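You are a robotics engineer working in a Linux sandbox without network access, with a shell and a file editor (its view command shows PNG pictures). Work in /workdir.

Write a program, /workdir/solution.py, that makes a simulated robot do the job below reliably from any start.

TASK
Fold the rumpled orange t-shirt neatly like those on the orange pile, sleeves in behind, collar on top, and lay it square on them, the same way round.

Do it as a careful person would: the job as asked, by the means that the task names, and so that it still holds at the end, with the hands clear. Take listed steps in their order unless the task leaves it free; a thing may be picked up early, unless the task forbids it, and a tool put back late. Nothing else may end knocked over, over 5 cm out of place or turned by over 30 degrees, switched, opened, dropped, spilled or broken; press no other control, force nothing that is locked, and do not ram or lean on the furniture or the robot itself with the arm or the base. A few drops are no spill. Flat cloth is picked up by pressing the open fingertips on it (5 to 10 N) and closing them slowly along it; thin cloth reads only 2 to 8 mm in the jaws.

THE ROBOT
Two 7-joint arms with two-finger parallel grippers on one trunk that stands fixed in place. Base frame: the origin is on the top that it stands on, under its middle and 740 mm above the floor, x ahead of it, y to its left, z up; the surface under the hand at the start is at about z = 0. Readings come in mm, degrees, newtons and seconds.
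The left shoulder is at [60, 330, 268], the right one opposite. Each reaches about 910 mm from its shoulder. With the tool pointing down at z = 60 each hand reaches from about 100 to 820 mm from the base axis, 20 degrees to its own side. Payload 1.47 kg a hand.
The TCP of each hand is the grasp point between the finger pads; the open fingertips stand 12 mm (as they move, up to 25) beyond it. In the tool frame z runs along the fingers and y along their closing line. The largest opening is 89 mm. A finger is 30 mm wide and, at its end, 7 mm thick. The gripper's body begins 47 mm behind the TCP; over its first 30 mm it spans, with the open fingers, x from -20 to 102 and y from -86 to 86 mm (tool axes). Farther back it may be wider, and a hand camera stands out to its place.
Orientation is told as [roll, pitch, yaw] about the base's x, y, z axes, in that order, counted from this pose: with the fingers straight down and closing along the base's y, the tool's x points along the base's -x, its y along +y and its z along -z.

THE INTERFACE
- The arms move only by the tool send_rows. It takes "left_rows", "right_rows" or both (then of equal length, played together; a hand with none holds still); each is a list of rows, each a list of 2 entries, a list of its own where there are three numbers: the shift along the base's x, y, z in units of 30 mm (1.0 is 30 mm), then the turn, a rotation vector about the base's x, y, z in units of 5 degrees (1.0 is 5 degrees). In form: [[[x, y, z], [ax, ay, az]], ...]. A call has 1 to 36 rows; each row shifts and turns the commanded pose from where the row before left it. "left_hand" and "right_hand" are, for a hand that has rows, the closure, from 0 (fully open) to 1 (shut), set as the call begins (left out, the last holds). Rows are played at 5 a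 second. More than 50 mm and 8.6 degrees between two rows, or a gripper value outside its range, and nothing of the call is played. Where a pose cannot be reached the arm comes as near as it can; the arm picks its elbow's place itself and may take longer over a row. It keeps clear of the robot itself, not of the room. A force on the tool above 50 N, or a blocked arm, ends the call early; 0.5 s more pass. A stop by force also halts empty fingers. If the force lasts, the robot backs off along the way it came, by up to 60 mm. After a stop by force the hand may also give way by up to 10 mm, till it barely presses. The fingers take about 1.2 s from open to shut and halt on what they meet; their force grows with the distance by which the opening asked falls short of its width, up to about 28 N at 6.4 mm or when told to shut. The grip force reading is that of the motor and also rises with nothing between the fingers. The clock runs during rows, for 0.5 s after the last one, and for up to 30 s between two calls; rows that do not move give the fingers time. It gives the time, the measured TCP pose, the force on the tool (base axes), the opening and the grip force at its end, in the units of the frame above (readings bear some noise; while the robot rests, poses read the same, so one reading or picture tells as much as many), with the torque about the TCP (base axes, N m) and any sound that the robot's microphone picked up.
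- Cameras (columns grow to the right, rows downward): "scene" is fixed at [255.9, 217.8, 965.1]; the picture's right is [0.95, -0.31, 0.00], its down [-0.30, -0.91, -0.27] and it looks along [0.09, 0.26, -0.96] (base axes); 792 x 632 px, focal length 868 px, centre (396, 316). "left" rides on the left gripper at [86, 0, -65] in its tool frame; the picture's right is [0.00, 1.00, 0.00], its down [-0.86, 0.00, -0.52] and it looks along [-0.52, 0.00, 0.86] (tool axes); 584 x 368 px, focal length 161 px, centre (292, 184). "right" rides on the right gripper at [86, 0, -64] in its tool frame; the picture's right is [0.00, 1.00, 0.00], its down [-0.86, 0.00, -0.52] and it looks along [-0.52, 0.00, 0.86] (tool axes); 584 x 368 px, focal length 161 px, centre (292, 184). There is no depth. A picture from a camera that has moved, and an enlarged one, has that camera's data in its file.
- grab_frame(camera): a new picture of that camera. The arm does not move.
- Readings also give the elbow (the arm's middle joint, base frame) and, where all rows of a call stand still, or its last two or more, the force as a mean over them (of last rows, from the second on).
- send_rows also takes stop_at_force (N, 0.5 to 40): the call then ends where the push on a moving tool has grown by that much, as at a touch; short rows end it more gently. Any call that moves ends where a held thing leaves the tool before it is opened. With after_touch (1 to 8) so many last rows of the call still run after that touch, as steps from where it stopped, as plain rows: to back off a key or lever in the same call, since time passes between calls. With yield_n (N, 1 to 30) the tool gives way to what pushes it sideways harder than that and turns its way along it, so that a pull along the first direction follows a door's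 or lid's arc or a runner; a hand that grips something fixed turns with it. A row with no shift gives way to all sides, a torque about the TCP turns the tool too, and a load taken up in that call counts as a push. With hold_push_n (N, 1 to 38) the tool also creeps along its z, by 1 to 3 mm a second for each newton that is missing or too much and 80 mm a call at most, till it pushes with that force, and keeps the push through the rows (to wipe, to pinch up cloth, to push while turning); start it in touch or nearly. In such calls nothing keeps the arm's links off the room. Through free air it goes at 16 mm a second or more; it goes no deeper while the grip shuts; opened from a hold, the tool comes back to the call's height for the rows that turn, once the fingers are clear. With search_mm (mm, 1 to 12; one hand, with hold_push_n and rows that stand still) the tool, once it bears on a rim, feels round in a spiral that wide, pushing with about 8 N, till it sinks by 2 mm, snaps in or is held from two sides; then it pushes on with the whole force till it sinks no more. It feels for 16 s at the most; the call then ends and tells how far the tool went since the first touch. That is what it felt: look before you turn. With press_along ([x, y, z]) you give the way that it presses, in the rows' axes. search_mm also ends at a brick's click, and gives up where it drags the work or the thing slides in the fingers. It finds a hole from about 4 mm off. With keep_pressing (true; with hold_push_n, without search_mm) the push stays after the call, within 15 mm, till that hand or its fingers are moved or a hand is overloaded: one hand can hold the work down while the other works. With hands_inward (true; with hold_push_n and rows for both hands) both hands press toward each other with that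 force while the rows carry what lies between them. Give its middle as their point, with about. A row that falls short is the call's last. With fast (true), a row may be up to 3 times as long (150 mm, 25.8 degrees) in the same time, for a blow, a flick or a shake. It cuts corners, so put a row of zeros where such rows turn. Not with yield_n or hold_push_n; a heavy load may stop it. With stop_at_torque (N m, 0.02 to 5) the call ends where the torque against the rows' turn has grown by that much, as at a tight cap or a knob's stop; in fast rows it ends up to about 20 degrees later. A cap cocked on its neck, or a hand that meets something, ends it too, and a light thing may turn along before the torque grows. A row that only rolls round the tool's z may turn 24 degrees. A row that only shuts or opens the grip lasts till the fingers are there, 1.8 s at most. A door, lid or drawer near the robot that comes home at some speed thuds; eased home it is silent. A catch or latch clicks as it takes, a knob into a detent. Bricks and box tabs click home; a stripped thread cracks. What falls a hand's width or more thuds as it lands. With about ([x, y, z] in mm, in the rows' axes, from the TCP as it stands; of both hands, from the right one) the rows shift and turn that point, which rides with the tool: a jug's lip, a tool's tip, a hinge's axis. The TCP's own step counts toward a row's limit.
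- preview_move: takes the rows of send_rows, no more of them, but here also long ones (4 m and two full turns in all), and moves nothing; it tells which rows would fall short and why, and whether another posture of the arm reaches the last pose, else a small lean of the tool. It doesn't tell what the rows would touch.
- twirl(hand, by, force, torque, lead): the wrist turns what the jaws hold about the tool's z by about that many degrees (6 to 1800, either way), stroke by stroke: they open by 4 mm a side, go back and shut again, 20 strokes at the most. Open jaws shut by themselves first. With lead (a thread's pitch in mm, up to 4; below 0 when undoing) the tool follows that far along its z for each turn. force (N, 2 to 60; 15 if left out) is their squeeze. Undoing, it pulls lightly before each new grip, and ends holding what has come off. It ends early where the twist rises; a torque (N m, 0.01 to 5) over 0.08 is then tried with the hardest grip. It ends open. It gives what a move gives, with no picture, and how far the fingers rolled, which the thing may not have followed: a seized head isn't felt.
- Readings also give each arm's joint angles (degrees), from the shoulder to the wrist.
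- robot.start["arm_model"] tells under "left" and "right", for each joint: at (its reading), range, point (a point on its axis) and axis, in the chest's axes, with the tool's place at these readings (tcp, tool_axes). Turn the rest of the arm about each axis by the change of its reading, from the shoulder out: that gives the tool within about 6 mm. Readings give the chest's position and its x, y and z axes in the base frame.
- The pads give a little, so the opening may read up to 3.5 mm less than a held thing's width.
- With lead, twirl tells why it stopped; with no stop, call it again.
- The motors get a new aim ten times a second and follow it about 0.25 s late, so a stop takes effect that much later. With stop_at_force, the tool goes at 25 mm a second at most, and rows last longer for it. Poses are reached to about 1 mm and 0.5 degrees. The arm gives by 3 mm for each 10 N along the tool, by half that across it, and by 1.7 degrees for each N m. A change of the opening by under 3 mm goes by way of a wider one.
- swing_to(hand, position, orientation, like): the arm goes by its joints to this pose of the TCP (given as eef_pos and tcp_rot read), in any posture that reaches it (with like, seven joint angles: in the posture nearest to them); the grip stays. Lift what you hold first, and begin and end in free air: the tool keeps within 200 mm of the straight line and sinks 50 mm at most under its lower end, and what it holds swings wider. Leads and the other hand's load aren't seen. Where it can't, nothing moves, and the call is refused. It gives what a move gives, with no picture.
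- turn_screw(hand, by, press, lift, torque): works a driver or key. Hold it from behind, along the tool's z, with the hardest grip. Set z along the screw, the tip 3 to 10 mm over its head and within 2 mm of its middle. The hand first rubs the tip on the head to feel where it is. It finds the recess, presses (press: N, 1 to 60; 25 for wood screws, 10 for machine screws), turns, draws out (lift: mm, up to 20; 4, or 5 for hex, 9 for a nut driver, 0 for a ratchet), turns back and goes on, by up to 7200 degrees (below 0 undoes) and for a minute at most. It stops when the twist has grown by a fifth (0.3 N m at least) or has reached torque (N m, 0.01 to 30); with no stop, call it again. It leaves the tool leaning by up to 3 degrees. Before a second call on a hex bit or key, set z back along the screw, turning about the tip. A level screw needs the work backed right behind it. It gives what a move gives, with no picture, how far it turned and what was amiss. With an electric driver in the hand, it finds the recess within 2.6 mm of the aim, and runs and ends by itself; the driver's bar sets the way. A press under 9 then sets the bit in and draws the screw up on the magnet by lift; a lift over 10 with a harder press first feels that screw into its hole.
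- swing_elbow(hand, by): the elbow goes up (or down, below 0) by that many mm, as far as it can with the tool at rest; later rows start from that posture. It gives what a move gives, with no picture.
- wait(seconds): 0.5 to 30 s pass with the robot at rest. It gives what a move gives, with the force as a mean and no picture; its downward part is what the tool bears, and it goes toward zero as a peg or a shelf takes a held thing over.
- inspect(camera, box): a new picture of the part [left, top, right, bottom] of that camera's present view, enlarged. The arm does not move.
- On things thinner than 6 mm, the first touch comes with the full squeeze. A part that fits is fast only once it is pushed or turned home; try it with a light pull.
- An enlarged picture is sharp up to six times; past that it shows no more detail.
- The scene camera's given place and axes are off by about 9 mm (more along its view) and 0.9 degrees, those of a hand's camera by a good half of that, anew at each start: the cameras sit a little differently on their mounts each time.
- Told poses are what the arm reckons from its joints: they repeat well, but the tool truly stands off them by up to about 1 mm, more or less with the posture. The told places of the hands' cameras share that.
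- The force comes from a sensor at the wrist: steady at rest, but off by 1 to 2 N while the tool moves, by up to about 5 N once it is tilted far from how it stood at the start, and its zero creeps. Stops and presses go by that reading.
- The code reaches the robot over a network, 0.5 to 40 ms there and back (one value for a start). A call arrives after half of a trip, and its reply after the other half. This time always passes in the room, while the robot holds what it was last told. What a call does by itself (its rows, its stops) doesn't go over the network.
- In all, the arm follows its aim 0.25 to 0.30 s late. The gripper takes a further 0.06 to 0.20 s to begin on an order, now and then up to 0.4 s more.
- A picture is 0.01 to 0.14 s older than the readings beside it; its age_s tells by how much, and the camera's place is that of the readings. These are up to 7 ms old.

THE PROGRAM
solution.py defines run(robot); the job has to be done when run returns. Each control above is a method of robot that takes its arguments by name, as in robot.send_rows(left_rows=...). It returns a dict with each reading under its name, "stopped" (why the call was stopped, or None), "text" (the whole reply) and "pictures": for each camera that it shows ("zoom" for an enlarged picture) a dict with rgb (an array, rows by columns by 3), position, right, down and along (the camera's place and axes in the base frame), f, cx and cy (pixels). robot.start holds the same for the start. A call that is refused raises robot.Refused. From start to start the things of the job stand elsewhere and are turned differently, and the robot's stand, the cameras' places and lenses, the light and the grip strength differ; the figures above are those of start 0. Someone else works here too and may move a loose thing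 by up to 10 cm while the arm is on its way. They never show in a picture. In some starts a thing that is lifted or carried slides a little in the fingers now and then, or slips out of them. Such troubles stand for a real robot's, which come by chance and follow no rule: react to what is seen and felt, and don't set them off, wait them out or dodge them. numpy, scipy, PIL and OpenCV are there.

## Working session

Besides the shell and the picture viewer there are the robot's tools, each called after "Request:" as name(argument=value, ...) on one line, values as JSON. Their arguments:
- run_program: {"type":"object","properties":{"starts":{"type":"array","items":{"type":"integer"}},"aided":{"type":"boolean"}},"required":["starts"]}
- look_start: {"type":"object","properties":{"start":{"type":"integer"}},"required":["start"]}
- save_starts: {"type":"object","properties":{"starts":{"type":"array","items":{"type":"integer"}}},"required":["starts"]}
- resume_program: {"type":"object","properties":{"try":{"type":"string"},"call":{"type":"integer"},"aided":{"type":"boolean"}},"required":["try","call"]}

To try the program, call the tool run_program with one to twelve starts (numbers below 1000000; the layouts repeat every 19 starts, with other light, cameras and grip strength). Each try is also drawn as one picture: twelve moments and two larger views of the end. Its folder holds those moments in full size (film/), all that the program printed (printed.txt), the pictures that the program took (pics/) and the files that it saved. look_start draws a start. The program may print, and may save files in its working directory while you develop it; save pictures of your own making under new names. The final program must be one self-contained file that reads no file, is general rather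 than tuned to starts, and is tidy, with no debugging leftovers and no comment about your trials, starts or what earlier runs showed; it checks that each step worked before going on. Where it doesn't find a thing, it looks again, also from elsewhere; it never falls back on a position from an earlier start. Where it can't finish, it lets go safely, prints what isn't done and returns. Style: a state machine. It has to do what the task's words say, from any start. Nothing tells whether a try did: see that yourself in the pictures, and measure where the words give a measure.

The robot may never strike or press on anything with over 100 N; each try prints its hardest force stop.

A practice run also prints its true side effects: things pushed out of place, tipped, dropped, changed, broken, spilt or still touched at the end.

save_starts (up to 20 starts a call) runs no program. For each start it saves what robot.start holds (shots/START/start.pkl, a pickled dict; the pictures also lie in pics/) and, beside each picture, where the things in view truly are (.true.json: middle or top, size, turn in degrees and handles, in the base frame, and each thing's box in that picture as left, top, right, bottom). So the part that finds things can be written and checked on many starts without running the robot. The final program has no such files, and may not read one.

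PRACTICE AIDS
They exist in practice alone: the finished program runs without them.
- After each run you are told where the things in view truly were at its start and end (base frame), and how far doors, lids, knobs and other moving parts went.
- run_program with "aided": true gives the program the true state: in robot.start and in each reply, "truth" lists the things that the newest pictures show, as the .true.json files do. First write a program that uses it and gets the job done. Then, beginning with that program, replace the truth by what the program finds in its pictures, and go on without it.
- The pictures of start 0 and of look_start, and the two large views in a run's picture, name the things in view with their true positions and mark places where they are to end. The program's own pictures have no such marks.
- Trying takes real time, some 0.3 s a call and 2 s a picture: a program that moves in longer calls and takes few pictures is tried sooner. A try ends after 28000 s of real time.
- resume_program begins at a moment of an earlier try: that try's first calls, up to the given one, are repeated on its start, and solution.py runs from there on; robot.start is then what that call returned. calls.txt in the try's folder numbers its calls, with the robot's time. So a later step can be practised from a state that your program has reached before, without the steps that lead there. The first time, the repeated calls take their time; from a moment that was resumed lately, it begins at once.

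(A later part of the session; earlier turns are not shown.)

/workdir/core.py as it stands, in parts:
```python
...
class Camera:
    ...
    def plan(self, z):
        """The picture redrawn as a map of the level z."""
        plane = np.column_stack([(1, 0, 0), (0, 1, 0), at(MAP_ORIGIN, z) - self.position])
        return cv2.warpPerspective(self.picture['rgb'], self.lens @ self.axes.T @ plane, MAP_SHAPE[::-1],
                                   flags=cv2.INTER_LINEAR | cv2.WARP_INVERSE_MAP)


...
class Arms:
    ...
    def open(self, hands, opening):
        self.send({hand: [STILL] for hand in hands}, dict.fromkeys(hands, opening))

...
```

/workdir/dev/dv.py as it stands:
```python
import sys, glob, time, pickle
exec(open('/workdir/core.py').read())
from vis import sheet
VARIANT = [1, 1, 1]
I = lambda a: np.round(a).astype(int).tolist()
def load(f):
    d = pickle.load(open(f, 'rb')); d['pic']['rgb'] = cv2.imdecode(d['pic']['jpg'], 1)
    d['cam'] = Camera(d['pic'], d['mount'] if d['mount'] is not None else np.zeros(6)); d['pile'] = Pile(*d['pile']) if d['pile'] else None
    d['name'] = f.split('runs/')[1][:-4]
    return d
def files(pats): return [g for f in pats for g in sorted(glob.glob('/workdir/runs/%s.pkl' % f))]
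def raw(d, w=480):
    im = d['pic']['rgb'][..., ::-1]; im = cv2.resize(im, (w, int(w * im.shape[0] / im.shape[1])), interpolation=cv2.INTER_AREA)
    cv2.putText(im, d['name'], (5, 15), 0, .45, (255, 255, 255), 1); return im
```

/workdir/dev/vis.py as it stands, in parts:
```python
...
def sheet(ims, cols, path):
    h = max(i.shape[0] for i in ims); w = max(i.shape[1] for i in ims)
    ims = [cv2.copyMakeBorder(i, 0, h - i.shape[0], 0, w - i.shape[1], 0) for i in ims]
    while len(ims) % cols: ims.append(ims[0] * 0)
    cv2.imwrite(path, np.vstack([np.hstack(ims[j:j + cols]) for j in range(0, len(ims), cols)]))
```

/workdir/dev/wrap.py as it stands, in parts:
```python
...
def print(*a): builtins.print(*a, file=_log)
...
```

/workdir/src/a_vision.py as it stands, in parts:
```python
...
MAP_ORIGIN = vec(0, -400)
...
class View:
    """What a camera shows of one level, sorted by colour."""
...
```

View /workdir/pics/b.jpg

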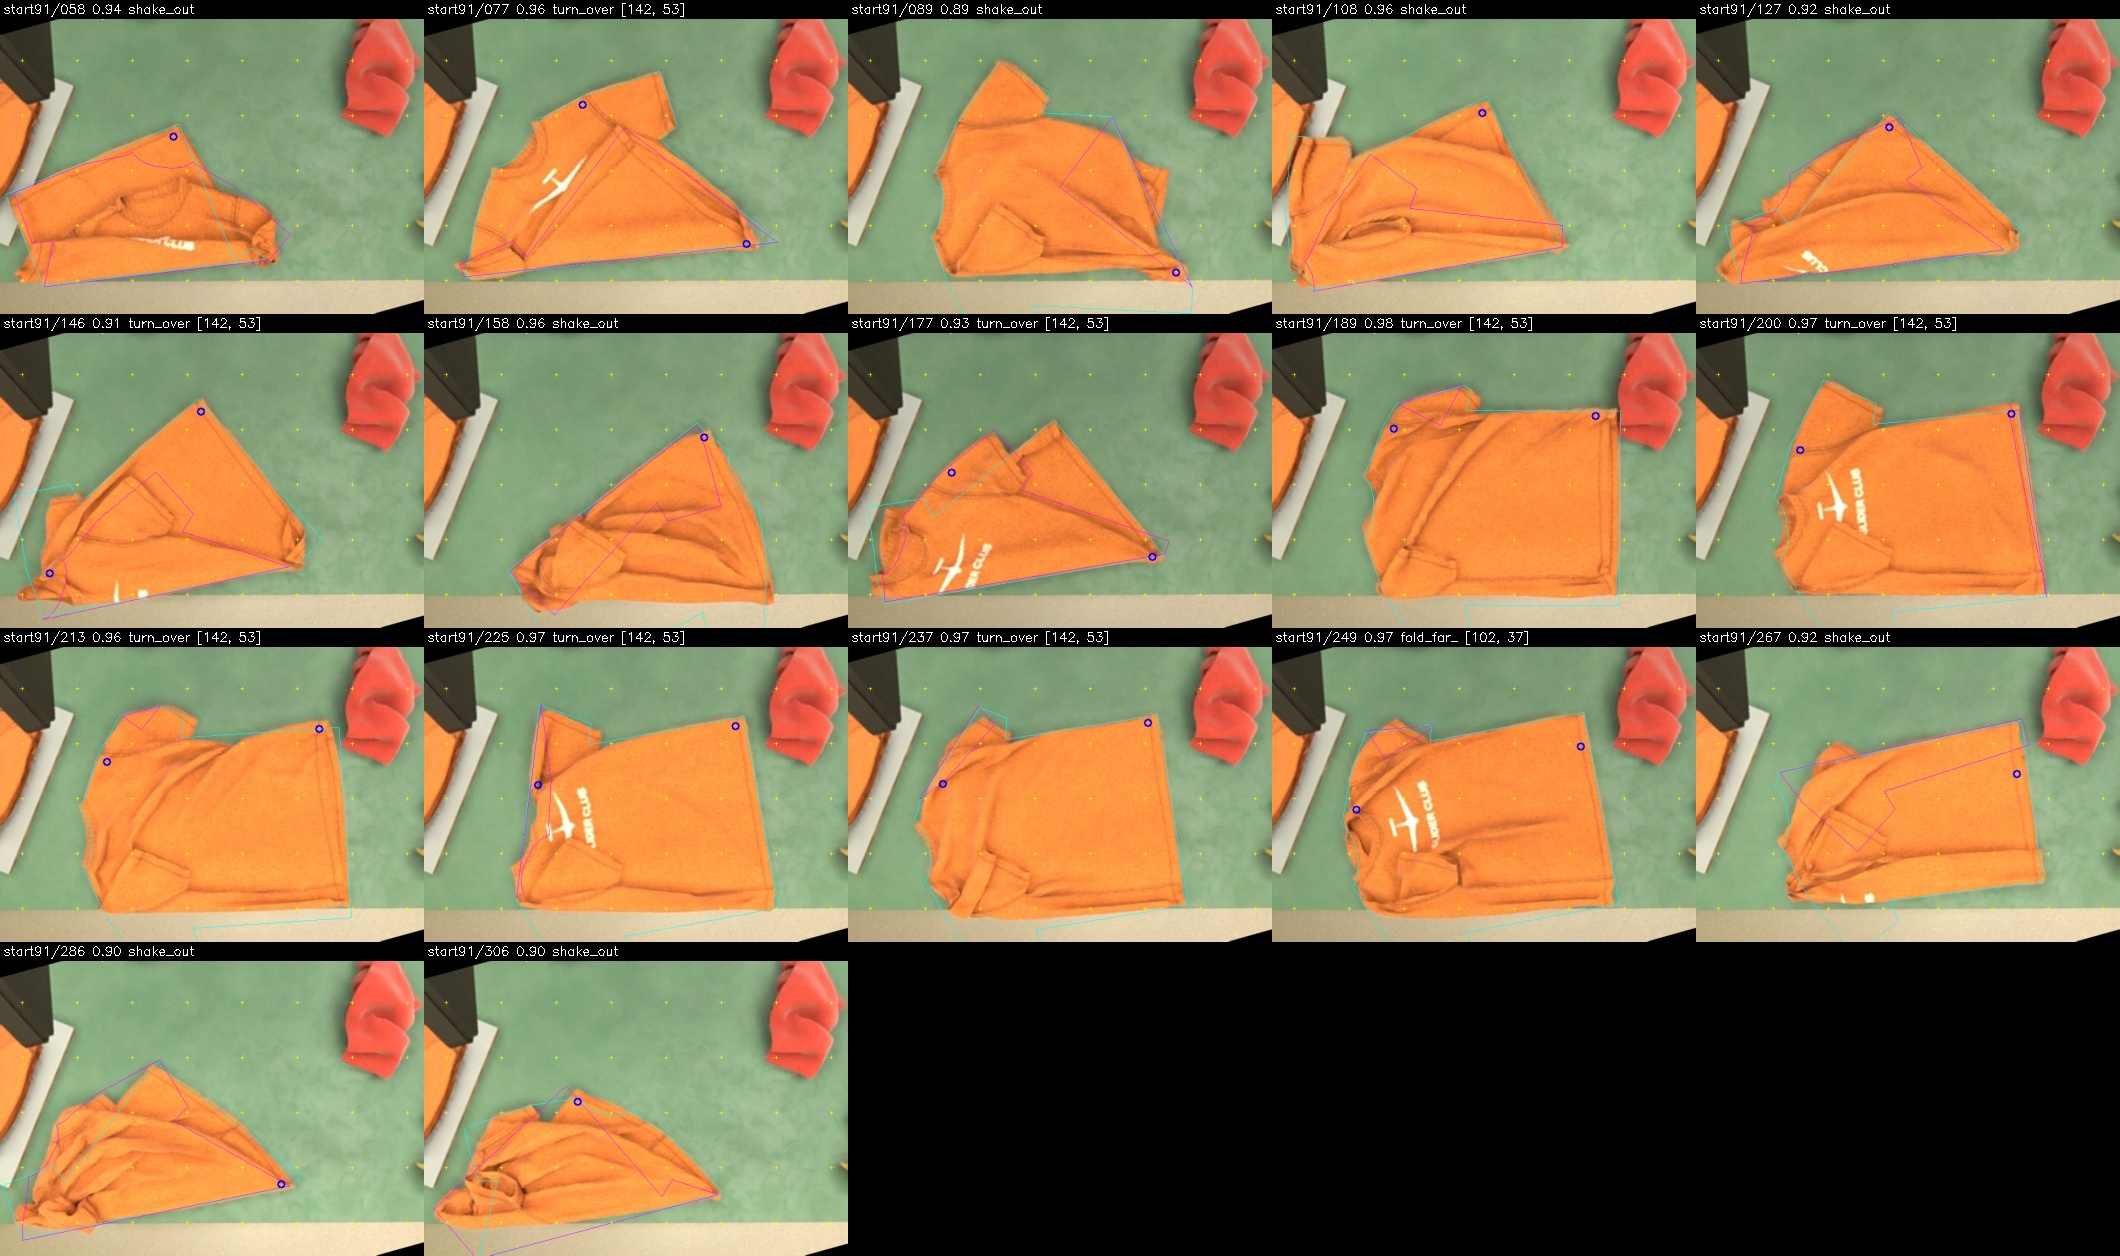

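```bash
cd /workdir/dev && cat raw.py | head -30; python raw.py 3 700 '048_start91/146_*' '048_start91/158_*' '048_start91/177_*' '048_start91/200_*' '048_start91/249_*' '048_start91/306_*'; cp ../pics/b.jpg ../pics/c.jpg; ls ../runs/048_start77/*.pkl | xargs -n1 basename | tr '\n' ' '; grep -c "would meet the other arm" ../runs/04[3458]*/log.txt | grep -v ":0"; grep -l "leant" ../runs/04*/log.txt
```

```text
from dv import *
sheet([raw(load(f), int(sys.argv[2])) for f in files(sys.argv[3:])], int(sys.argv[1]), '/workdir/pics/b.jpg')
003_survey_right.pkl 005_survey_right.pkl 007_survey_right.pkl 009_survey_right.pkl 011_survey_right.pkl 013_survey_left.pkl 016_survey_left.pkl 018_survey_left.pkl 020_survey_left.pkl 022_survey_left.pkl 025_survey_right.pkl 026_survey_left.pkl 028_assess_right.pkl 029_assess_left.pkl 036_shake_out_right.pkl 047_shake_out_right.pkl 058_shake_out_right.pkl 069_assess_right.pkl 070_assess_left.pkl 081_assess_right.pkl 082_assess_left.pkl 093_fold_in_half_right.pkl 094_fold_in_half_left.pkl 102_lift_by_crease_right.pkl 103_lift_by_crease_left.pkl 107_assess_right.pkl 108_assess_left.pkl 115_shake_out_right.pkl 126_assess_right.pkl 127_assess_left.pkl 134_shake_out_right.pkl 145_assess_right.pkl 146_assess_left.pkl 157_assess_right.pkl 158_assess_left.pkl 169_assess_right.pkl 170_assess_left.pkl 181_assess_right.pkl 182_assess_left.pkl 193_assess_right.pkl 194_assess_left.pkl 206_assess_right.pkl 207_assess_left.pkl 218_fold_in_half_right.pkl 219_fold_in_half_left.pkl 227_lift_by_crease_right.pkl 228_lift_by_crease_left.pkl 239_check_right.pkl 247_shake_out_right.pkl 258_shake_out_right.pkl 269_assess_right.pkl 270_assess_left.pkl 281_assess_right.pkl 282_assess_left.pkl 293_assess_right.pkl 294_assess_left.pkl 301_shake_out_right.pkl ../runs/044_start56/log.txt:1
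../runs/045_start74/log.txt:901
../runs/048_start88/log.txt:1
../runs/045_start74/log.txt
../runs/048_start88/log.txt
```

View /workdir/pics/c.jpg

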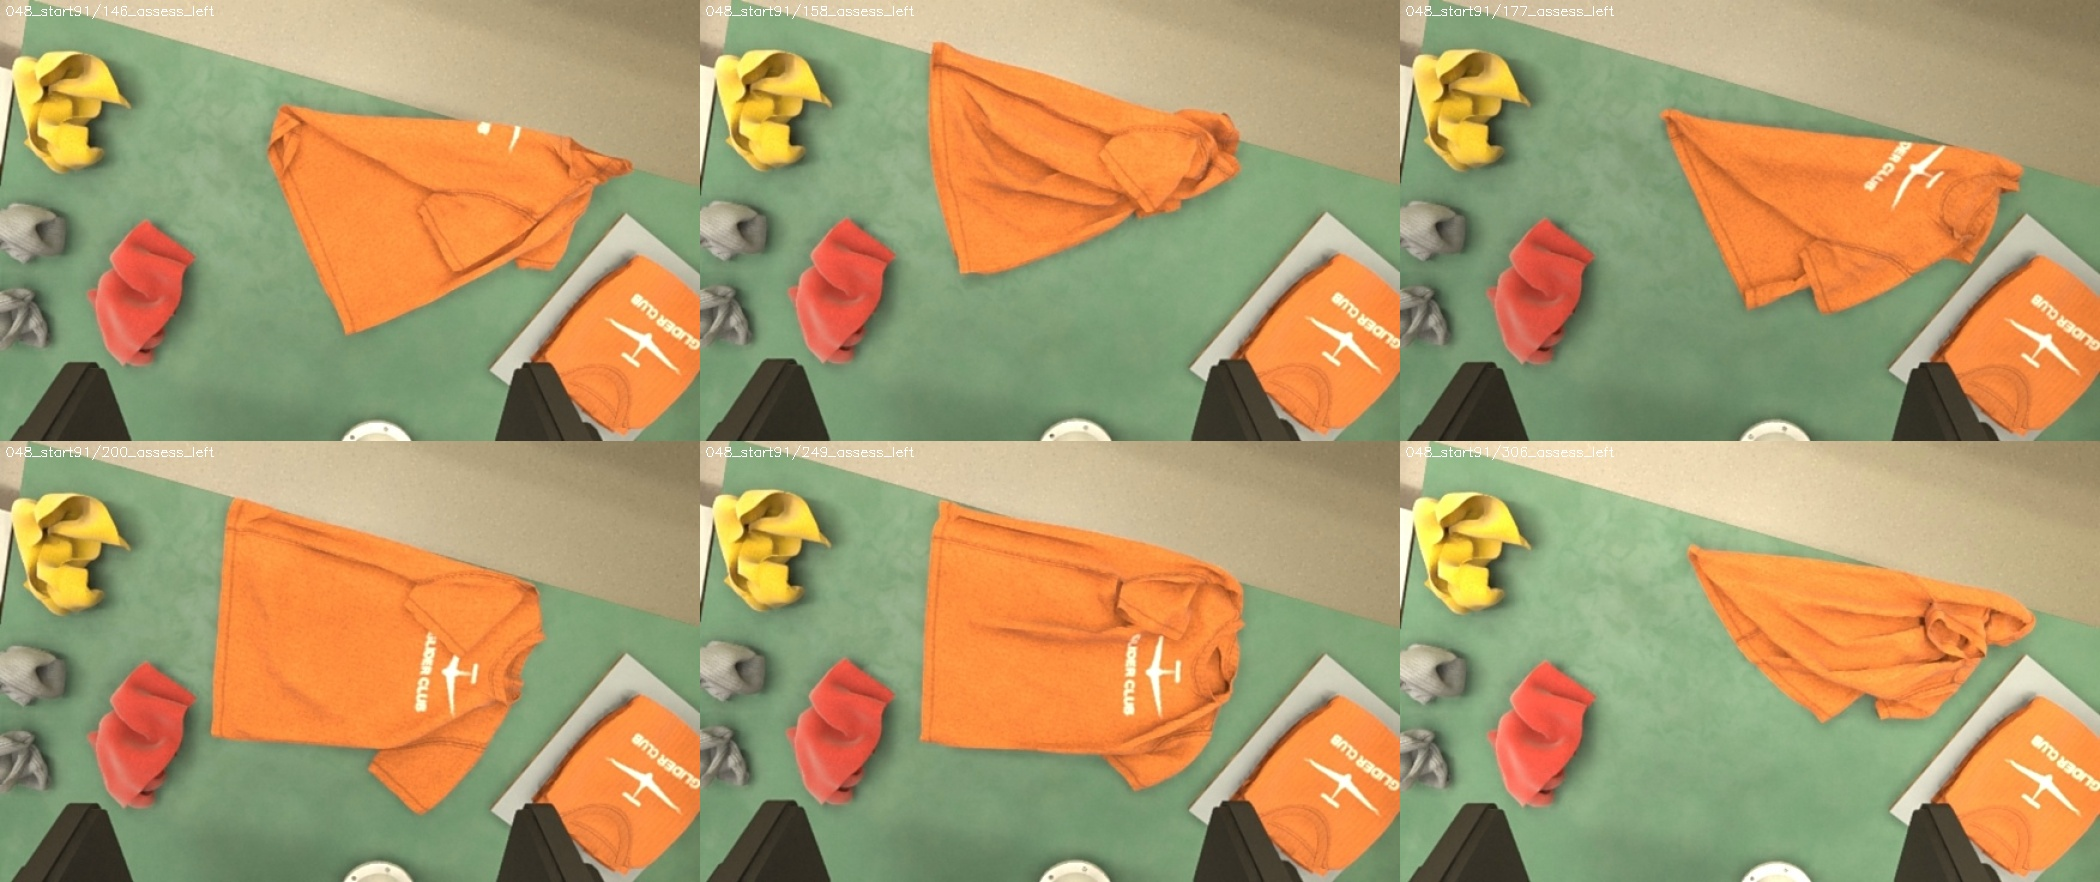

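```bash
cd /workdir/dev && python raw.py 3 700 '048_start77/082_*' '048_start77/094_*' '048_start77/103_*' '048_start77/207_*' '048_start77/219_*' '048_start77/228_*' '048_start77/170_*' '048_start77/182_*' '048_start77/194_*'; grep -n "== fold_in_half (after call 90)" -A32 ../runs/048_start77/log.txt | cut -c1-200;  grep -n "== fold_far_side (after call 207)" -A62 ../runs/048_start77/log.txt | cut -c1-200
```

```text
114:== fold_in_half (after call 90)
115-#  joints [-49, 34, 17, 90, -11, 58, 55] [30, 55, 25, 66, -10, 41, -28]
116-#91 1613r 207.5s | L [439, 499, 590] F[-0.2, -0.2, 0.5] w88.9 ex57 | R [367, -67, 345] F[0.2, 0.0, 0.6] w88.9 ex4 
117-#92 1615r 208.8s swing_to right [-8, -20, 33, 115, 25, 83, -96] [19, -17, 12, 116, 18, 80, -90] [367, -66, 346] 
118-#93 picture 093_fold_in_half_right
119-#94 picture 094_fold_in_half_left
120-   strip angle 95.7 wav 0.9 collar 106.8 miss 3.2 ends [25, 498] widths [285, 342, 293, 272, 282, 289]
121-#95 1627r 213.0s | L [526, 686, 32] F[0.1, 0.0, 0.3] w46.1 ex215 
122-#96 1638r 214.5s | L [526, 687, 27] F[-1.0, -1.3, 5.7] w46.4 ex217 hold_push_n
123-#97 1654r 216.1s | L [527, 686, 29] F[0.4, -1.3, 5.9] w2.9 ex217 hold_push_n
124-#98 1709r 221.7s | L [565, 239, 38] F[-0.2, 0.2, -0.2] w2.9 ex270 
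125-#99 1719r 222.8s | L [564, 238, 38] F[-0.6, -0.2, 0.0] w23.8 ex270 
126-#100 1729r 224.2s | L [566, 217, 118] F[-0.7, -0.3, -0.2] w24.1 ex242 
127-== lift_by_crease (after call 100)
128-#101 1734r 227.4s | L [440, 500, 591] F[-0.5, -0.1, 0.5] w88.9 ex44 | R [367, -66, 345] F[0.3, -0.1, 0.7] w88.9 ex23 
129-#102 picture 102_lift_by_crease_right
130-#103 picture 103_lift_by_crease_left
131-   strip angle 96.1 wav 27.2 collar 106.8 miss 3.3 ends [22, 243] widths [284, 347, 296, 185, 0, 0]
132-lift_by_crease: the shirt does not lie straight
133-== recover (after call 103)
134-#104 1737r 229.2s | L [440, 500, 590] F[-0.3, -0.1, 0.3] w45.4 ex44 | R [368, -66, 345] F[0.2, -0.3, 0.7] w45.4 ex25 
135-#105 1738r 229.9s | L [440, 500, 590] F[-0.2, -0.1, 0.4] w45.4 ex44 | R [368, -66, 345] F[0.1, -0.3, 0.7] w45.4 ex25 
136-== assess (after call 105)
137-#  joints [-18, -13, -7, 76, 2, 96, -9] [18, -16, 12, 115, 18, 80, -90]
138-#106 1739r 231.4s | L [440, 500, 590] F[-0.2, -0.2, 0.3] w88.6 ex42 | R [367, -67, 344] F[0.3, -0.2, 0.8] w88.6 ex23 
139-#107 picture 107_assess_right
140-#108 picture 108_assess_left
141-   area 79976 ink 0 fit 0.876 [474.03, 222.18, 137.31, 124.99, -6.44, 0.03, 0.04]
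142-== shake_out (after call 108)
143-   grip [276, 386, 0] 0
144-#109 1747r 236.1s | L [268, 385, 34] F[-0.1, -0.3, 0.1] w29.9 ex33 
145-#110 1759r 237.7s | L [269, 386, 29] F[-0.7, -1.4, 5.6] w29.9 ex38 hold_push_n
146-#111 1777r 239.8s | L [270, 386, 29] F[-0.5, 0.4, 5.8] w3.2 ex40 hold_push_n
280:== fold_far_side (after call 207)
281-   grip [[375, 204], [326, 617], [102, 37], [102, 468]] 97
282-#208 3033r 475.2s | L [326, 616, 32] F[0.6, -0.1, 0.4] w38.2 ex125 | R [374, 203, 32] F[-0.4, 0.3, 0.4] w38.5 ex220 
283-#209 3042r 476.8s | L [327, 617, 27] F[-0.8, -1.4, 6.9] w38.2 ex130 | R [376, 204, 26] F[-1.0, -1.1, 6.2] w38.5 ex221 hold_push_n
284-#210 3053r 478.4s | L [326, 617, 28] F[-0.4, -0.4, 5.9] w3.6 ex129 | R [376, 205, 27] F[-0.1, 1.0, 6.0] w3.2 ex221 hold_push_n
285-#211 3076r 481.7s | L [185, 630, 445] F[0.4, -0.2, -0.1] w3.2 ex22 | R [200, 235, 446] F[-0.3, 0.5, 1.0] w3.2 ex139 
286-#212 3086r 483.8s | L [186, 653, 445] F[0.4, -0.9, 0.0] w3.2 ex34 | R [201, 212, 446] F[-0.1, 1.0, 1.2] w3.2 ex126 stop_at_force
287-#213 3118r 489.0s | L [540, 666, 36] F[0.3, -0.3, 1.0] w3.2 ex234 | R [556, 234, 38] F[0.4, -0.2, 0.6] w3.2 ex279 
288-#214 3130r 491.0s | L [540, 666, 36] F[0.6, 0.0, 0.5] w24.5 ex234 | R [557, 234, 38] F[0.4, 0.0, 0.5] w24.1 ex279 
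289-#215 3136r 492.5s | L [561, 667, 115] F[0.6, 0.0, 0.6] w24.5 ex224 | R [578, 233, 118] F[0.6, 0.0, 0.7] w24.1 ex277 
290-== fold_in_half (after call 215)
291-#  joints [-34, 32, 1, 92, 0, 56, 48] [31, 54, 22, 65, -7, 41, -29]
292-#216 3138r 495.6s | L [439, 500, 590] F[0.6, -0.1, 0.5] w88.6 ex46 | R [367, -68, 344] F[-0.2, 0.4, 0.6] w88.9 ex8 
293-#217 3139r 496.8s swing_to right [-4, -19, 30, 115, 24, 83, -95] [19, -16, 12, 115, 18, 80, -90] [368, -67, 345] 
294-#218 picture 218_fold_in_half_right
295-#219 picture 219_fold_in_half_left
296-   strip angle 93.1 wav 2.5 collar 102.2 miss 3.3 ends [24, 489] widths [275, 329, 273, 264, 277, 284]
297-#220 3144r 500.8s | L [539, 671, 33] F[0.3, 0.1, 0.3] w46.1 ex239 
298-#221 3150r 502.3s | L [540, 671, 27] F[-0.9, -0.5, 6.6] w46.4 ex242 hold_push_n
299-#222 3166r 505.1s | L [541, 670, 29] F[0.0, -1.6, 6.2] w3.6 ex242 hold_push_n
300-#223 3193r 510.4s | L [557, 232, 38] F[0.2, 0.4, 0.3] w3.2 ex252 
301-#224 3200r 511.8s | L [556, 232, 38] F[0.2, 0.3, 0.5] w24.1 ex252 
302-#225 3206r 513.3s | L [558, 209, 118] F[0.2, 0.0, 0.0] w24.1 ex223 
303-== lift_by_crease (after call 225)
304-#226 3208r 516.5s | L [439, 500, 590] F[0.8, 0.1, 0.4] w88.6 ex37 | R [367, -67, 345] F[0.0, 0.2, 0.6] w88.9 ex23 
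305-#227 picture 227_lift_by_crease_right
306-#228 picture 228_lift_by_crease_left
307-   strip angle 87.1 wav 3.6 collar 103.8 miss 3.2 ends [26, 255] widths [278, 332, 273, 179, 0, 0]
308-#229 3215r 520.6s | L [573, 414, 35] F[0.5, 0.0, 0.8] w45.7 ex258 | R [564, 222, 38] F[0.6, 0.0, 1.5] w45.7 ex304 
309-#230 3227r 522.8s | L [574, 414, 28] F[-1.4, -1.2, 8.1] w46.4 ex262 | R [566, 222, 31] F[1.0, -1.1, 6.7] w46.1 ex304 hold_push_n
310-#231 3244r 524.9s | L [574, 415, 33] F[-0.8, 0.4, 8.7] w7.2 ex259 | R [564, 224, 31] F[-0.4, 0.0, 7.6] w4.7 ex305 hold_push_n
311-#232 3267r 528.5s | L [485, 377, 447] F[0.9, -0.2, -0.3] w6.1 ex44 | R [456, 184, 448] F[0.8, 0.2, 0.1] w4.7 ex169 
312-== lay_on_pile (after call 232)
313-#233 3290r 532.4s | L [406, 102, 470] F[-0.3, -0.4, 0.1] w5.0 ex16 | R [238, 15, 472] F[1.4, 0.5, 0.5] w4.7 ex0 
314-#234 3339r 539.8s | L [411, 96, 100] F[0.5, -0.3, 0.6] w5.0 ex99 | R [248, 3, 100] F[0.6, 0.3, 0.9] w4.3 ex51 
315-#235 3347r 541.0s | L [411, 96, 101] F[0.9, 0.0, 0.8] w24.5 ex99 | R [247, 2, 101] F[0.2, 0.3, 0.4] w23.8 ex51 
316-#236 3357r 542.7s | L [395, 133, 181] F[0.7, 0.1, 0.9] w24.5 ex15 | R [232, 39, 181] F[0.3, 0.1, 0.4] w23.8 ex23 
317-#237 3358r 544.7s | L [400, 330, 353] F[0.7, 0.1, -0.1] w24.5 ex-25 
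318-== check (after call 237)
319-#  joints [-3, -27, 2, 122, 1, 85, 29] [41, -16, 20, 144, 20, 43, 23]
320-#238 3360r 547.9s | L [440, 500, 590] F[1.0, 0.2, 0.4] w88.6 ex40 | R [367, -66, 345] F[-0.1, 0.1, 0.6] w88.9 ex41 
321-#239 picture 239_check_right
322-   score 0.91 shift [-7. 22.] turn 4.5 body [ 97. 111.] reach [103. 123.] ends [126. 136.] tuft [-80. 123.  12.]
323-check: it lies askew
324-== take_from_pile (after call 239)
325-#240 3364r 551.6s | R [380, -330, 324] F[-0.1, -0.1, 0.1] w88.9 ex-45 
326-== shake_out (after call 240)
327-   grip [358, 24, 64] 23
328-#241 3370r 555.9s | L [358, 24, 96] F[0.7, -0.1, 0.2] w37.4 ex121 
329-#242 3382r 557.5s | L [358, 24, 84] F[0.5, 0.2, 2.3] w38.2 ex131 hold_push_n
330-#243 3400r 559.2s | L [359, 24, 82] F[-0.3, 1.5, 6.6] w6.1 ex133 hold_push_n
331-#244 3440r 565.4s | L [408, 240, 632] F[1.7, -0.4, -1.0] w5.0 ex35 
332-#245 3468r 570.5s | L [439, 710, 182] F[0.6, -0.1, -0.2] w5.0 ex160 
333-#246 3495r 574.1s | R [401, 120, 326] F[1.0, 0.1, 0.3] w88.9 ex83 
334-#247 picture 247_shake_out_right
335-#248 3523r 577.8s | L [439, 720, 73] F[0.9, 0.4, 0.8] w5.0 ex196 | R [380, -328, 323] F[-0.2, 0.2, 0.1] w88.9 ex-47 
336-#249 3531r 579.1s | L [439, 720, 73] F[0.7, 0.4, 0.4] w40.3 ex196 
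337-#250 3537r 580.5s | L [439, 742, 153] F[1.0, 0.1, 0.2] w40.3 ex179 
338-#251 3541r 582.2s | L [451, 525, 222] F[0.8, 0.0, 0.1] w40.3 ex80 
339-== shake_out (after call 251)
340-   grip [453, 520, 0] 100
341-#252 3544r 585.4s | L [454, 520, 32] F[0.9, 0.2, 0.2] w30.2 ex173 
342-#253 3550r 586.9s | L [454, 520, 28] F[-0.5, 0.1, 6.0] w30.2 ex178 hold_push_n
```

View /workdir/pics/b.jpg

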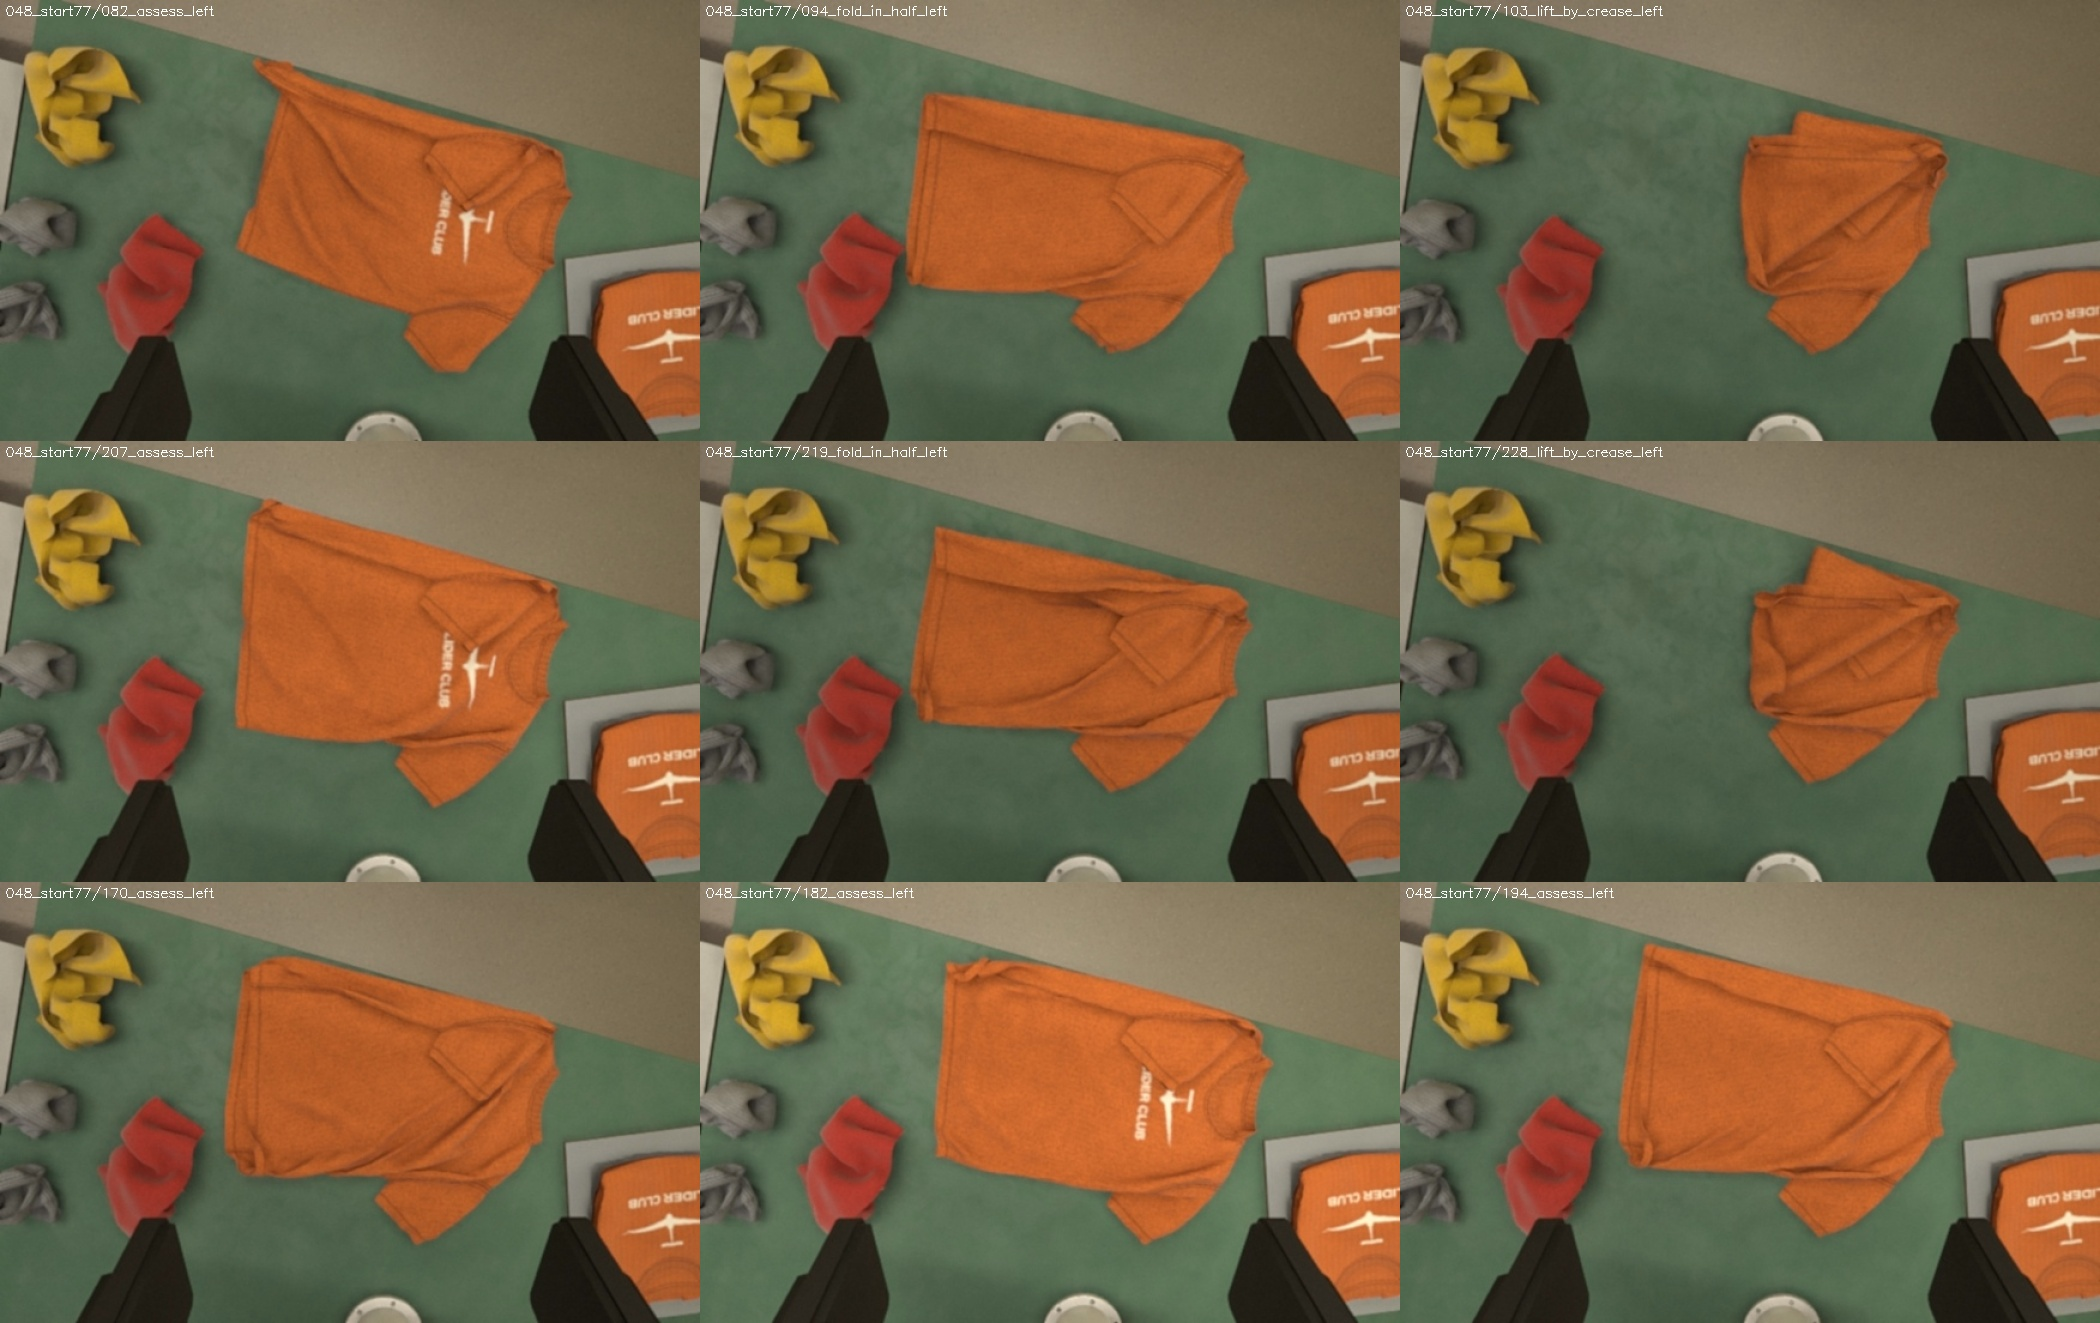

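```bash
cd /workdir/dev && cat dv.py | head -60; cat > t11.py <<'E'
from dv import *
ims=[]
for f in files(sys.argv[2:]):
    d=load(f); v=View(d['cam'],3)
    x0,x1,y0,y1=[int(a) for a in (190-MAP_ORIGIN[0],620-MAP_ORIGIN[0],150-MAP_ORIGIN[1],540-MAP_ORIGIN[1])]
    im=np.ascontiguousarray(v.rgb[y0:y1,x0:x1].transpose(1,0,2)[...,::-1]) if hasattr(v,'rgb') else None
    cv2.putText(im,d['name'][4:],(2,12),0,.45,(255,255,255))
    ims.append(im)
sheet(ims,int(sys.argv[1]),'/workdir/pics/b.jpg')
E
grep -n "class View" -A28 ../src/a_vision.py
```

```text
import sys, glob, time, pickle
exec(open('/workdir/core.py').read())
from vis import sheet
VARIANT = [1, 1, 1]
I = lambda a: np.round(a).astype(int).tolist()
def load(f):
    d = pickle.load(open(f, 'rb')); d['pic']['rgb'] = cv2.imdecode(d['pic']['jpg'], 1)
    d['cam'] = Camera(d['pic'], d['mount'] if d['mount'] is not None else np.zeros(6)); d['pile'] = Pile(*d['pile']) if d['pile'] else None
    d['name'] = f.split('runs/')[1][:-4]
    return d
def files(pats): return [g for f in pats for g in sorted(glob.glob('/workdir/runs/%s.pkl' % f))]
def raw(d, w=480):
    im = d['pic']['rgb'][..., ::-1]; im = cv2.resize(im, (w, int(w * im.shape[0] / im.shape[1])), interpolation=cv2.INTER_AREA)
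    cv2.putText(im, d['name'], (5, 15), 0, .45, (255, 255, 255), 1); return im
135:class View:
136-    """What a camera shows of one level, sorted by colour."""
137-
138-    def __init__(self, camera, z):
139-        self.camera, self.z = camera, z
140-        r, g, b = cv2.split(cv2.GaussianBlur(camera.plan(z), (0, 0), 1).astype(np.float32))
141-        hue = (g - b) / np.maximum(r - b, 1)
142-        self.seen = morph(r + g + b > 0, cv2.MORPH_ERODE, 9)
143-        self.table = (g > 1.05 * r) & (g > 1.05 * b) & (g > 35)
144-        self.orange = morph((r - g > .22 * r) & (r - b > .45 * r) & (hue > .24) & (hue < .56) & (r > 40),
145-                            cv2.MORPH_OPEN, 5)
146-        self.cloth = draw(outlines(morph(self.orange, cv2.MORPH_CLOSE, 5), 300))
147-        self.paleness = b / np.maximum(r, 1)
148-        self.ink = morph(self.cloth, cv2.MORPH_ERODE, 9) & (self.paleness > .5) & (r > g) & (r > 110)
149-
150-    def clutter(self):
151-        """Whatever is neither table nor orange cloth."""
152-        return morph(self.seen & ~self.table & ~self.cloth, cv2.MORPH_OPEN, 21)
153-
154-
155-# ------------------------------------------------------------------ the pile
156-
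157-Pile = namedtuple('Pile', 'centre angle length width top ink')
158-Pile.__doc__ = 'angle points from the collar to the fold; ink is the print, in the axes of the pile.'
159-
160-
161-def edge_bearing(outline, guess):
162-    """Bearing of a rectangle's sides, from the parts of its outline that run straight."""
163-    chords = np.roll(outline, -60, axis=0) - outline
```

```bash
cd /workdir/dev && cat > t11.py <<'E'
from dv import *
ims=[]
Y1=int(sys.argv[2])
for f in files(sys.argv[3:]):
    d=load(f); p=d['cam'].plan(3)
    x0,x1,y0,y1=[int(a) for a in (190-MAP_ORIGIN[0],620-MAP_ORIGIN[0],150-MAP_ORIGIN[1],Y1-MAP_ORIGIN[1])]
    im=np.ascontiguousarray(p[y0:y1,x0:x1].transpose(1,0,2)[...,::-1])
    im=cv2.convertScaleAbs(im,alpha=215/np.percentile(im[...,2],90))
    cv2.putText(im,d['name'][:16],(2,12),0,.45,(255,255,255))
    ims.append(im)
sheet(ims,int(sys.argv[1]),'/workdir/pics/b.jpg')
E
python t11.py 5 540 '048*/*lift_by_crease_left' '045*/*lift_by_crease_left'
```

```text
(no output)
```

View /workdir/pics/b.jpg

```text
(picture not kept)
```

```bash
cd /workdir/runs && grep -n -m1 "would meet the other arm" -B8 -A8 044_start56/log.txt | cut -c1-200; echo; grep -n -m1 "would meet the other arm" -B8 -A8 045_start74/log.txt | cut -c1-200; echo; python3 - <<'E'
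import re,glob,math
rows=[]
for f in sorted(glob.glob('/workdir/runs/04[3458]*/log.txt')):
    L=open(f).read().split('\n')
    for i,l in enumerate(L):
        m=re.match(r'== (turn_over|fold_far_side|spread) ',l)
        if m and 'grip' in L[i+1]:
            n=[int(x) for x in re.findall(r'-?\d+',L[i+1])]
            d=math.hypot(n[0]-60,n[1]-330)
            txt='\n'.join(L[i+1:i+12])
            rows.append((round(d),n[:4],m.group(1),f.split('/')[3],'MEET' if 'meet the other' in txt else ''))
rows.sort()
for r in rows[:40]: print(r)
print(len(rows))
E
```

```text
226-#184 picture 184_assess_left
227-   area 100754 ink 0 fit 0.949 [538.57, 417.05, 223.11, 141.26, 21.43, 0.05, 0.02]
228-== turn_over (after call 184)
229-   grip [[323, 443], [575, 131], [175, 72], [164, 468]] -51
230-#185 2885r 416.0s | L [574, 130, 32] F[-0.2, -0.1, 0.3] w38.4 ex255 | R [323, 436, 33] F[-1.0, 0.4, -1.1] w37.7 ex114 
231-#186 2893r 417.6s | L [576, 131, 25] F[-0.5, 0.7, 5.6] w38.8 ex258 | R [324, 438, 29] F[-0.3, -0.8, 5.3] w37.9 ex116 hold_push_n
232-#187 2902r 419.1s | L [577, 131, 26] F[-0.1, 0.6, 6.3] w3.2 ex258 | R [325, 438, 30] F[-0.1, 0.3, 6.0] w3.2 ex116 hold_push_n
233-#188 2924r 422.3s | L [435, 296, 201] F[0.0, -0.2, 0.4] w3.2 ex35 | R [272, 359, 220] F[-0.7, 0.5, -0.8] w2.8 ex65 
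234:     ! left hand out of reach, approached as far as the arm can: row 12 (row 12: the arm would meet the other arm; short by 37.0 mm and 5.0 degrees)
235-turn_over: the left hand fell short: None
236-== recover (after call 188)
237-#189 2934r 423.7s | R [272, 359, 220] F[-0.6, 0.2, -0.5] w45.2 ex65 
238-#190 2937r 424.4s | R [272, 359, 220] F[-0.8, 0.1, -0.6] w45.2 ex65 
239-#191 2943r 425.9s swing right [65, -78, 426] [118, -105, 454] 
240-#192 2964r 430.1s | R [373, -290, 317] F[-0.1, 0.4, -0.6] w45.2 ex6 
241-#193 2971r 431.5s swing right [6, -498, 508] [-42, -385, 542] 
242-#194 2975r 432.3s | R [380, -330, 323] F[-0.4, -0.1, -0.8] w45.2 ex-40 

378-#299 3561r 697.3s | L [559, 277, 52] F[-0.2, -0.1, 0.1] w3.2 ex160 
379-#300 3566r 698.3s swing left [161, 52, 237] [160, 50, 275] 
380-#301 3570r 699.0s | L [560, 262, 39] F[-0.1, 0.5, 0.1] w3.2 ex158 
381-#302 3575r 700.4s | L [560, 262, 39] F[0.0, 0.1, 0.2] w24.0 ex158 
382-#303 3578r 701.3s swing left [158, 49, 268] [160, 51, 295] 
383-#304 3583r 702.5s | L [560, 249, 73] F[-0.1, -0.2, 0.3] w24.0 ex155 
384-#305 3586r 703.3s swing left [155, 48, 277] [156, 48, 278] 
385-#306 3587r 704.8s | L [561, 242, 108] F[-0.2, -0.2, 0.0] w24.0 ex173 
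386:     ! left hand out of reach, approached as far as the arm can: row 2 (row 2: the arm would meet the other arm; short by 12.0 mm and 0.0 degrees)
387-== lift_by_crease (after call 306)
388-#307 3587r 705.6s swing left [173, 63, 200] [173, 63, 200] 
389-#308 3588r 707.0s | L [544, 286, 188] F[0.3, -0.4, 0.0] w88.8 ex189 | R [383, 54, 348] F[-0.1, 0.2, 0.2] w88.8 ex100 
390-#309 3589r 707.8s swing left [190, 68, 213] [190, 68, 212] 
391-#310 3589r 708.9s | L [537, 301, 219] F[-0.3, -0.1, 0.2] w88.8 ex207 | R [383, 54, 348] F[0.1, 0.6, 0.3] w88.8 ex100 
392-     ! left hand out of reach, approached as far as the arm can: row 1 (row 1: the arm would meet the other arm; short by 12.0 mm and 1.0 degrees)
393-#311 3590r 709.7s swing left [207, 79, 207] [207, 79, 207] 
394-#312 3590r 710.4s | L [537, 301, 218] F[-0.1, -0.1, -0.2] w88.8 ex207 | R [383, 54, 348] F[0.1, 0.6, 0.3] w88.8 ex100 

(177, [236, 345, 288, 640], 'turn_over', '045_start59', '')
(179, [226, 263, 294, 601], 'turn_over', '048_start82', '')
(179, [229, 272, 291, 652], 'turn_over', '045_start59', '')
(181, [239, 301, 305, 646], 'turn_over', '048_start86', '')
(184, [237, 281, 310, 646], 'turn_over', '048_start90', '')
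(186, [244, 360, 319, 643], 'turn_over', '048_start92', '')
(189, [246, 297, 282, 658], 'turn_over', '044_start48', '')
(189, [248, 307, 349, 651], 'turn_over', '048_start92', '')
(190, [245, 287, 275, 626], 'turn_over', '048_start86', '')
(190, [248, 354, 289, 616], 'turn_over', '048_start90', '')
(197, [246, 264, 301, 594], 'turn_over', '044_start48', '')
(198, [240, 248, 278, 644], 'turn_over', '048_start82', '')
(198, [247, 266, 311, 619], 'turn_over', '044_start47', '')
(201, [254, 383, 579, 123], 'turn_over', '045_start59', '')
(203, [262, 314, 262, 661], 'turn_over', '045_start63', '')
(204, [262, 302, 289, 655], 'turn_over', '044_start47', '')
(204, [264, 323, 371, 725], 'turn_over', '045_start62', '')
(209, [269, 337, 527, 668], 'turn_over', '044_start41', '')
(210, [268, 302, 487, 618], 'turn_over', '045_start61', '')
(211, [265, 381, 580, 109], 'turn_over', '045_start63', '')
(211, [269, 359, 578, 121], 'turn_over', '045_start57', '')
(211, [270, 352, 517, 667], 'turn_over', '044_start39', '')
(211, [271, 322, 528, 642], 'turn_over', '044_start46', '')
(212, [264, 387, 577, 125], 'turn_over', '048_start86', '')
(212, [272, 329, 531, 654], 'turn_over', '044_start39', '')
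(213, [269, 287, 351, 630], 'turn_over', '045_start62', '')
(213, [273, 332, 527, 657], 'turn_over', '044_start44', '')
(214, [274, 325, 526, 640], 'turn_over', '045_start72', '')
(215, [263, 401, 580, 118], 'turn_over', '045_start73', '')
(217, [252, 228, 260, 571], 'turn_over', '045_start64', '')
(218, [278, 339, 527, 640], 'turn_over', '044_start52', '')
(219, [267, 401, 573, 117], 'turn_over', '045_start64', '')
(220, [259, 237, 261, 648], 'turn_over', '045_start64', '')
(220, [272, 390, 534, 674], 'turn_over', '048_start88', 'MEET')
(220, [273, 384, 531, 703], 'turn_over', '045_start69', '')
(220, [275, 375, 574, 128], 'turn_over', '044_start46', '')
(220, [278, 299, 532, 606], 'turn_over', '045_start57', '')
(220, [280, 326, 530, 649], 'turn_over', '048_start93', '')
(220, [280, 339, 500, 646], 'turn_over', '044_start40', '')
(221, [248, 213, 280, 552], 'turn_over', '045_start63', '')
311
```

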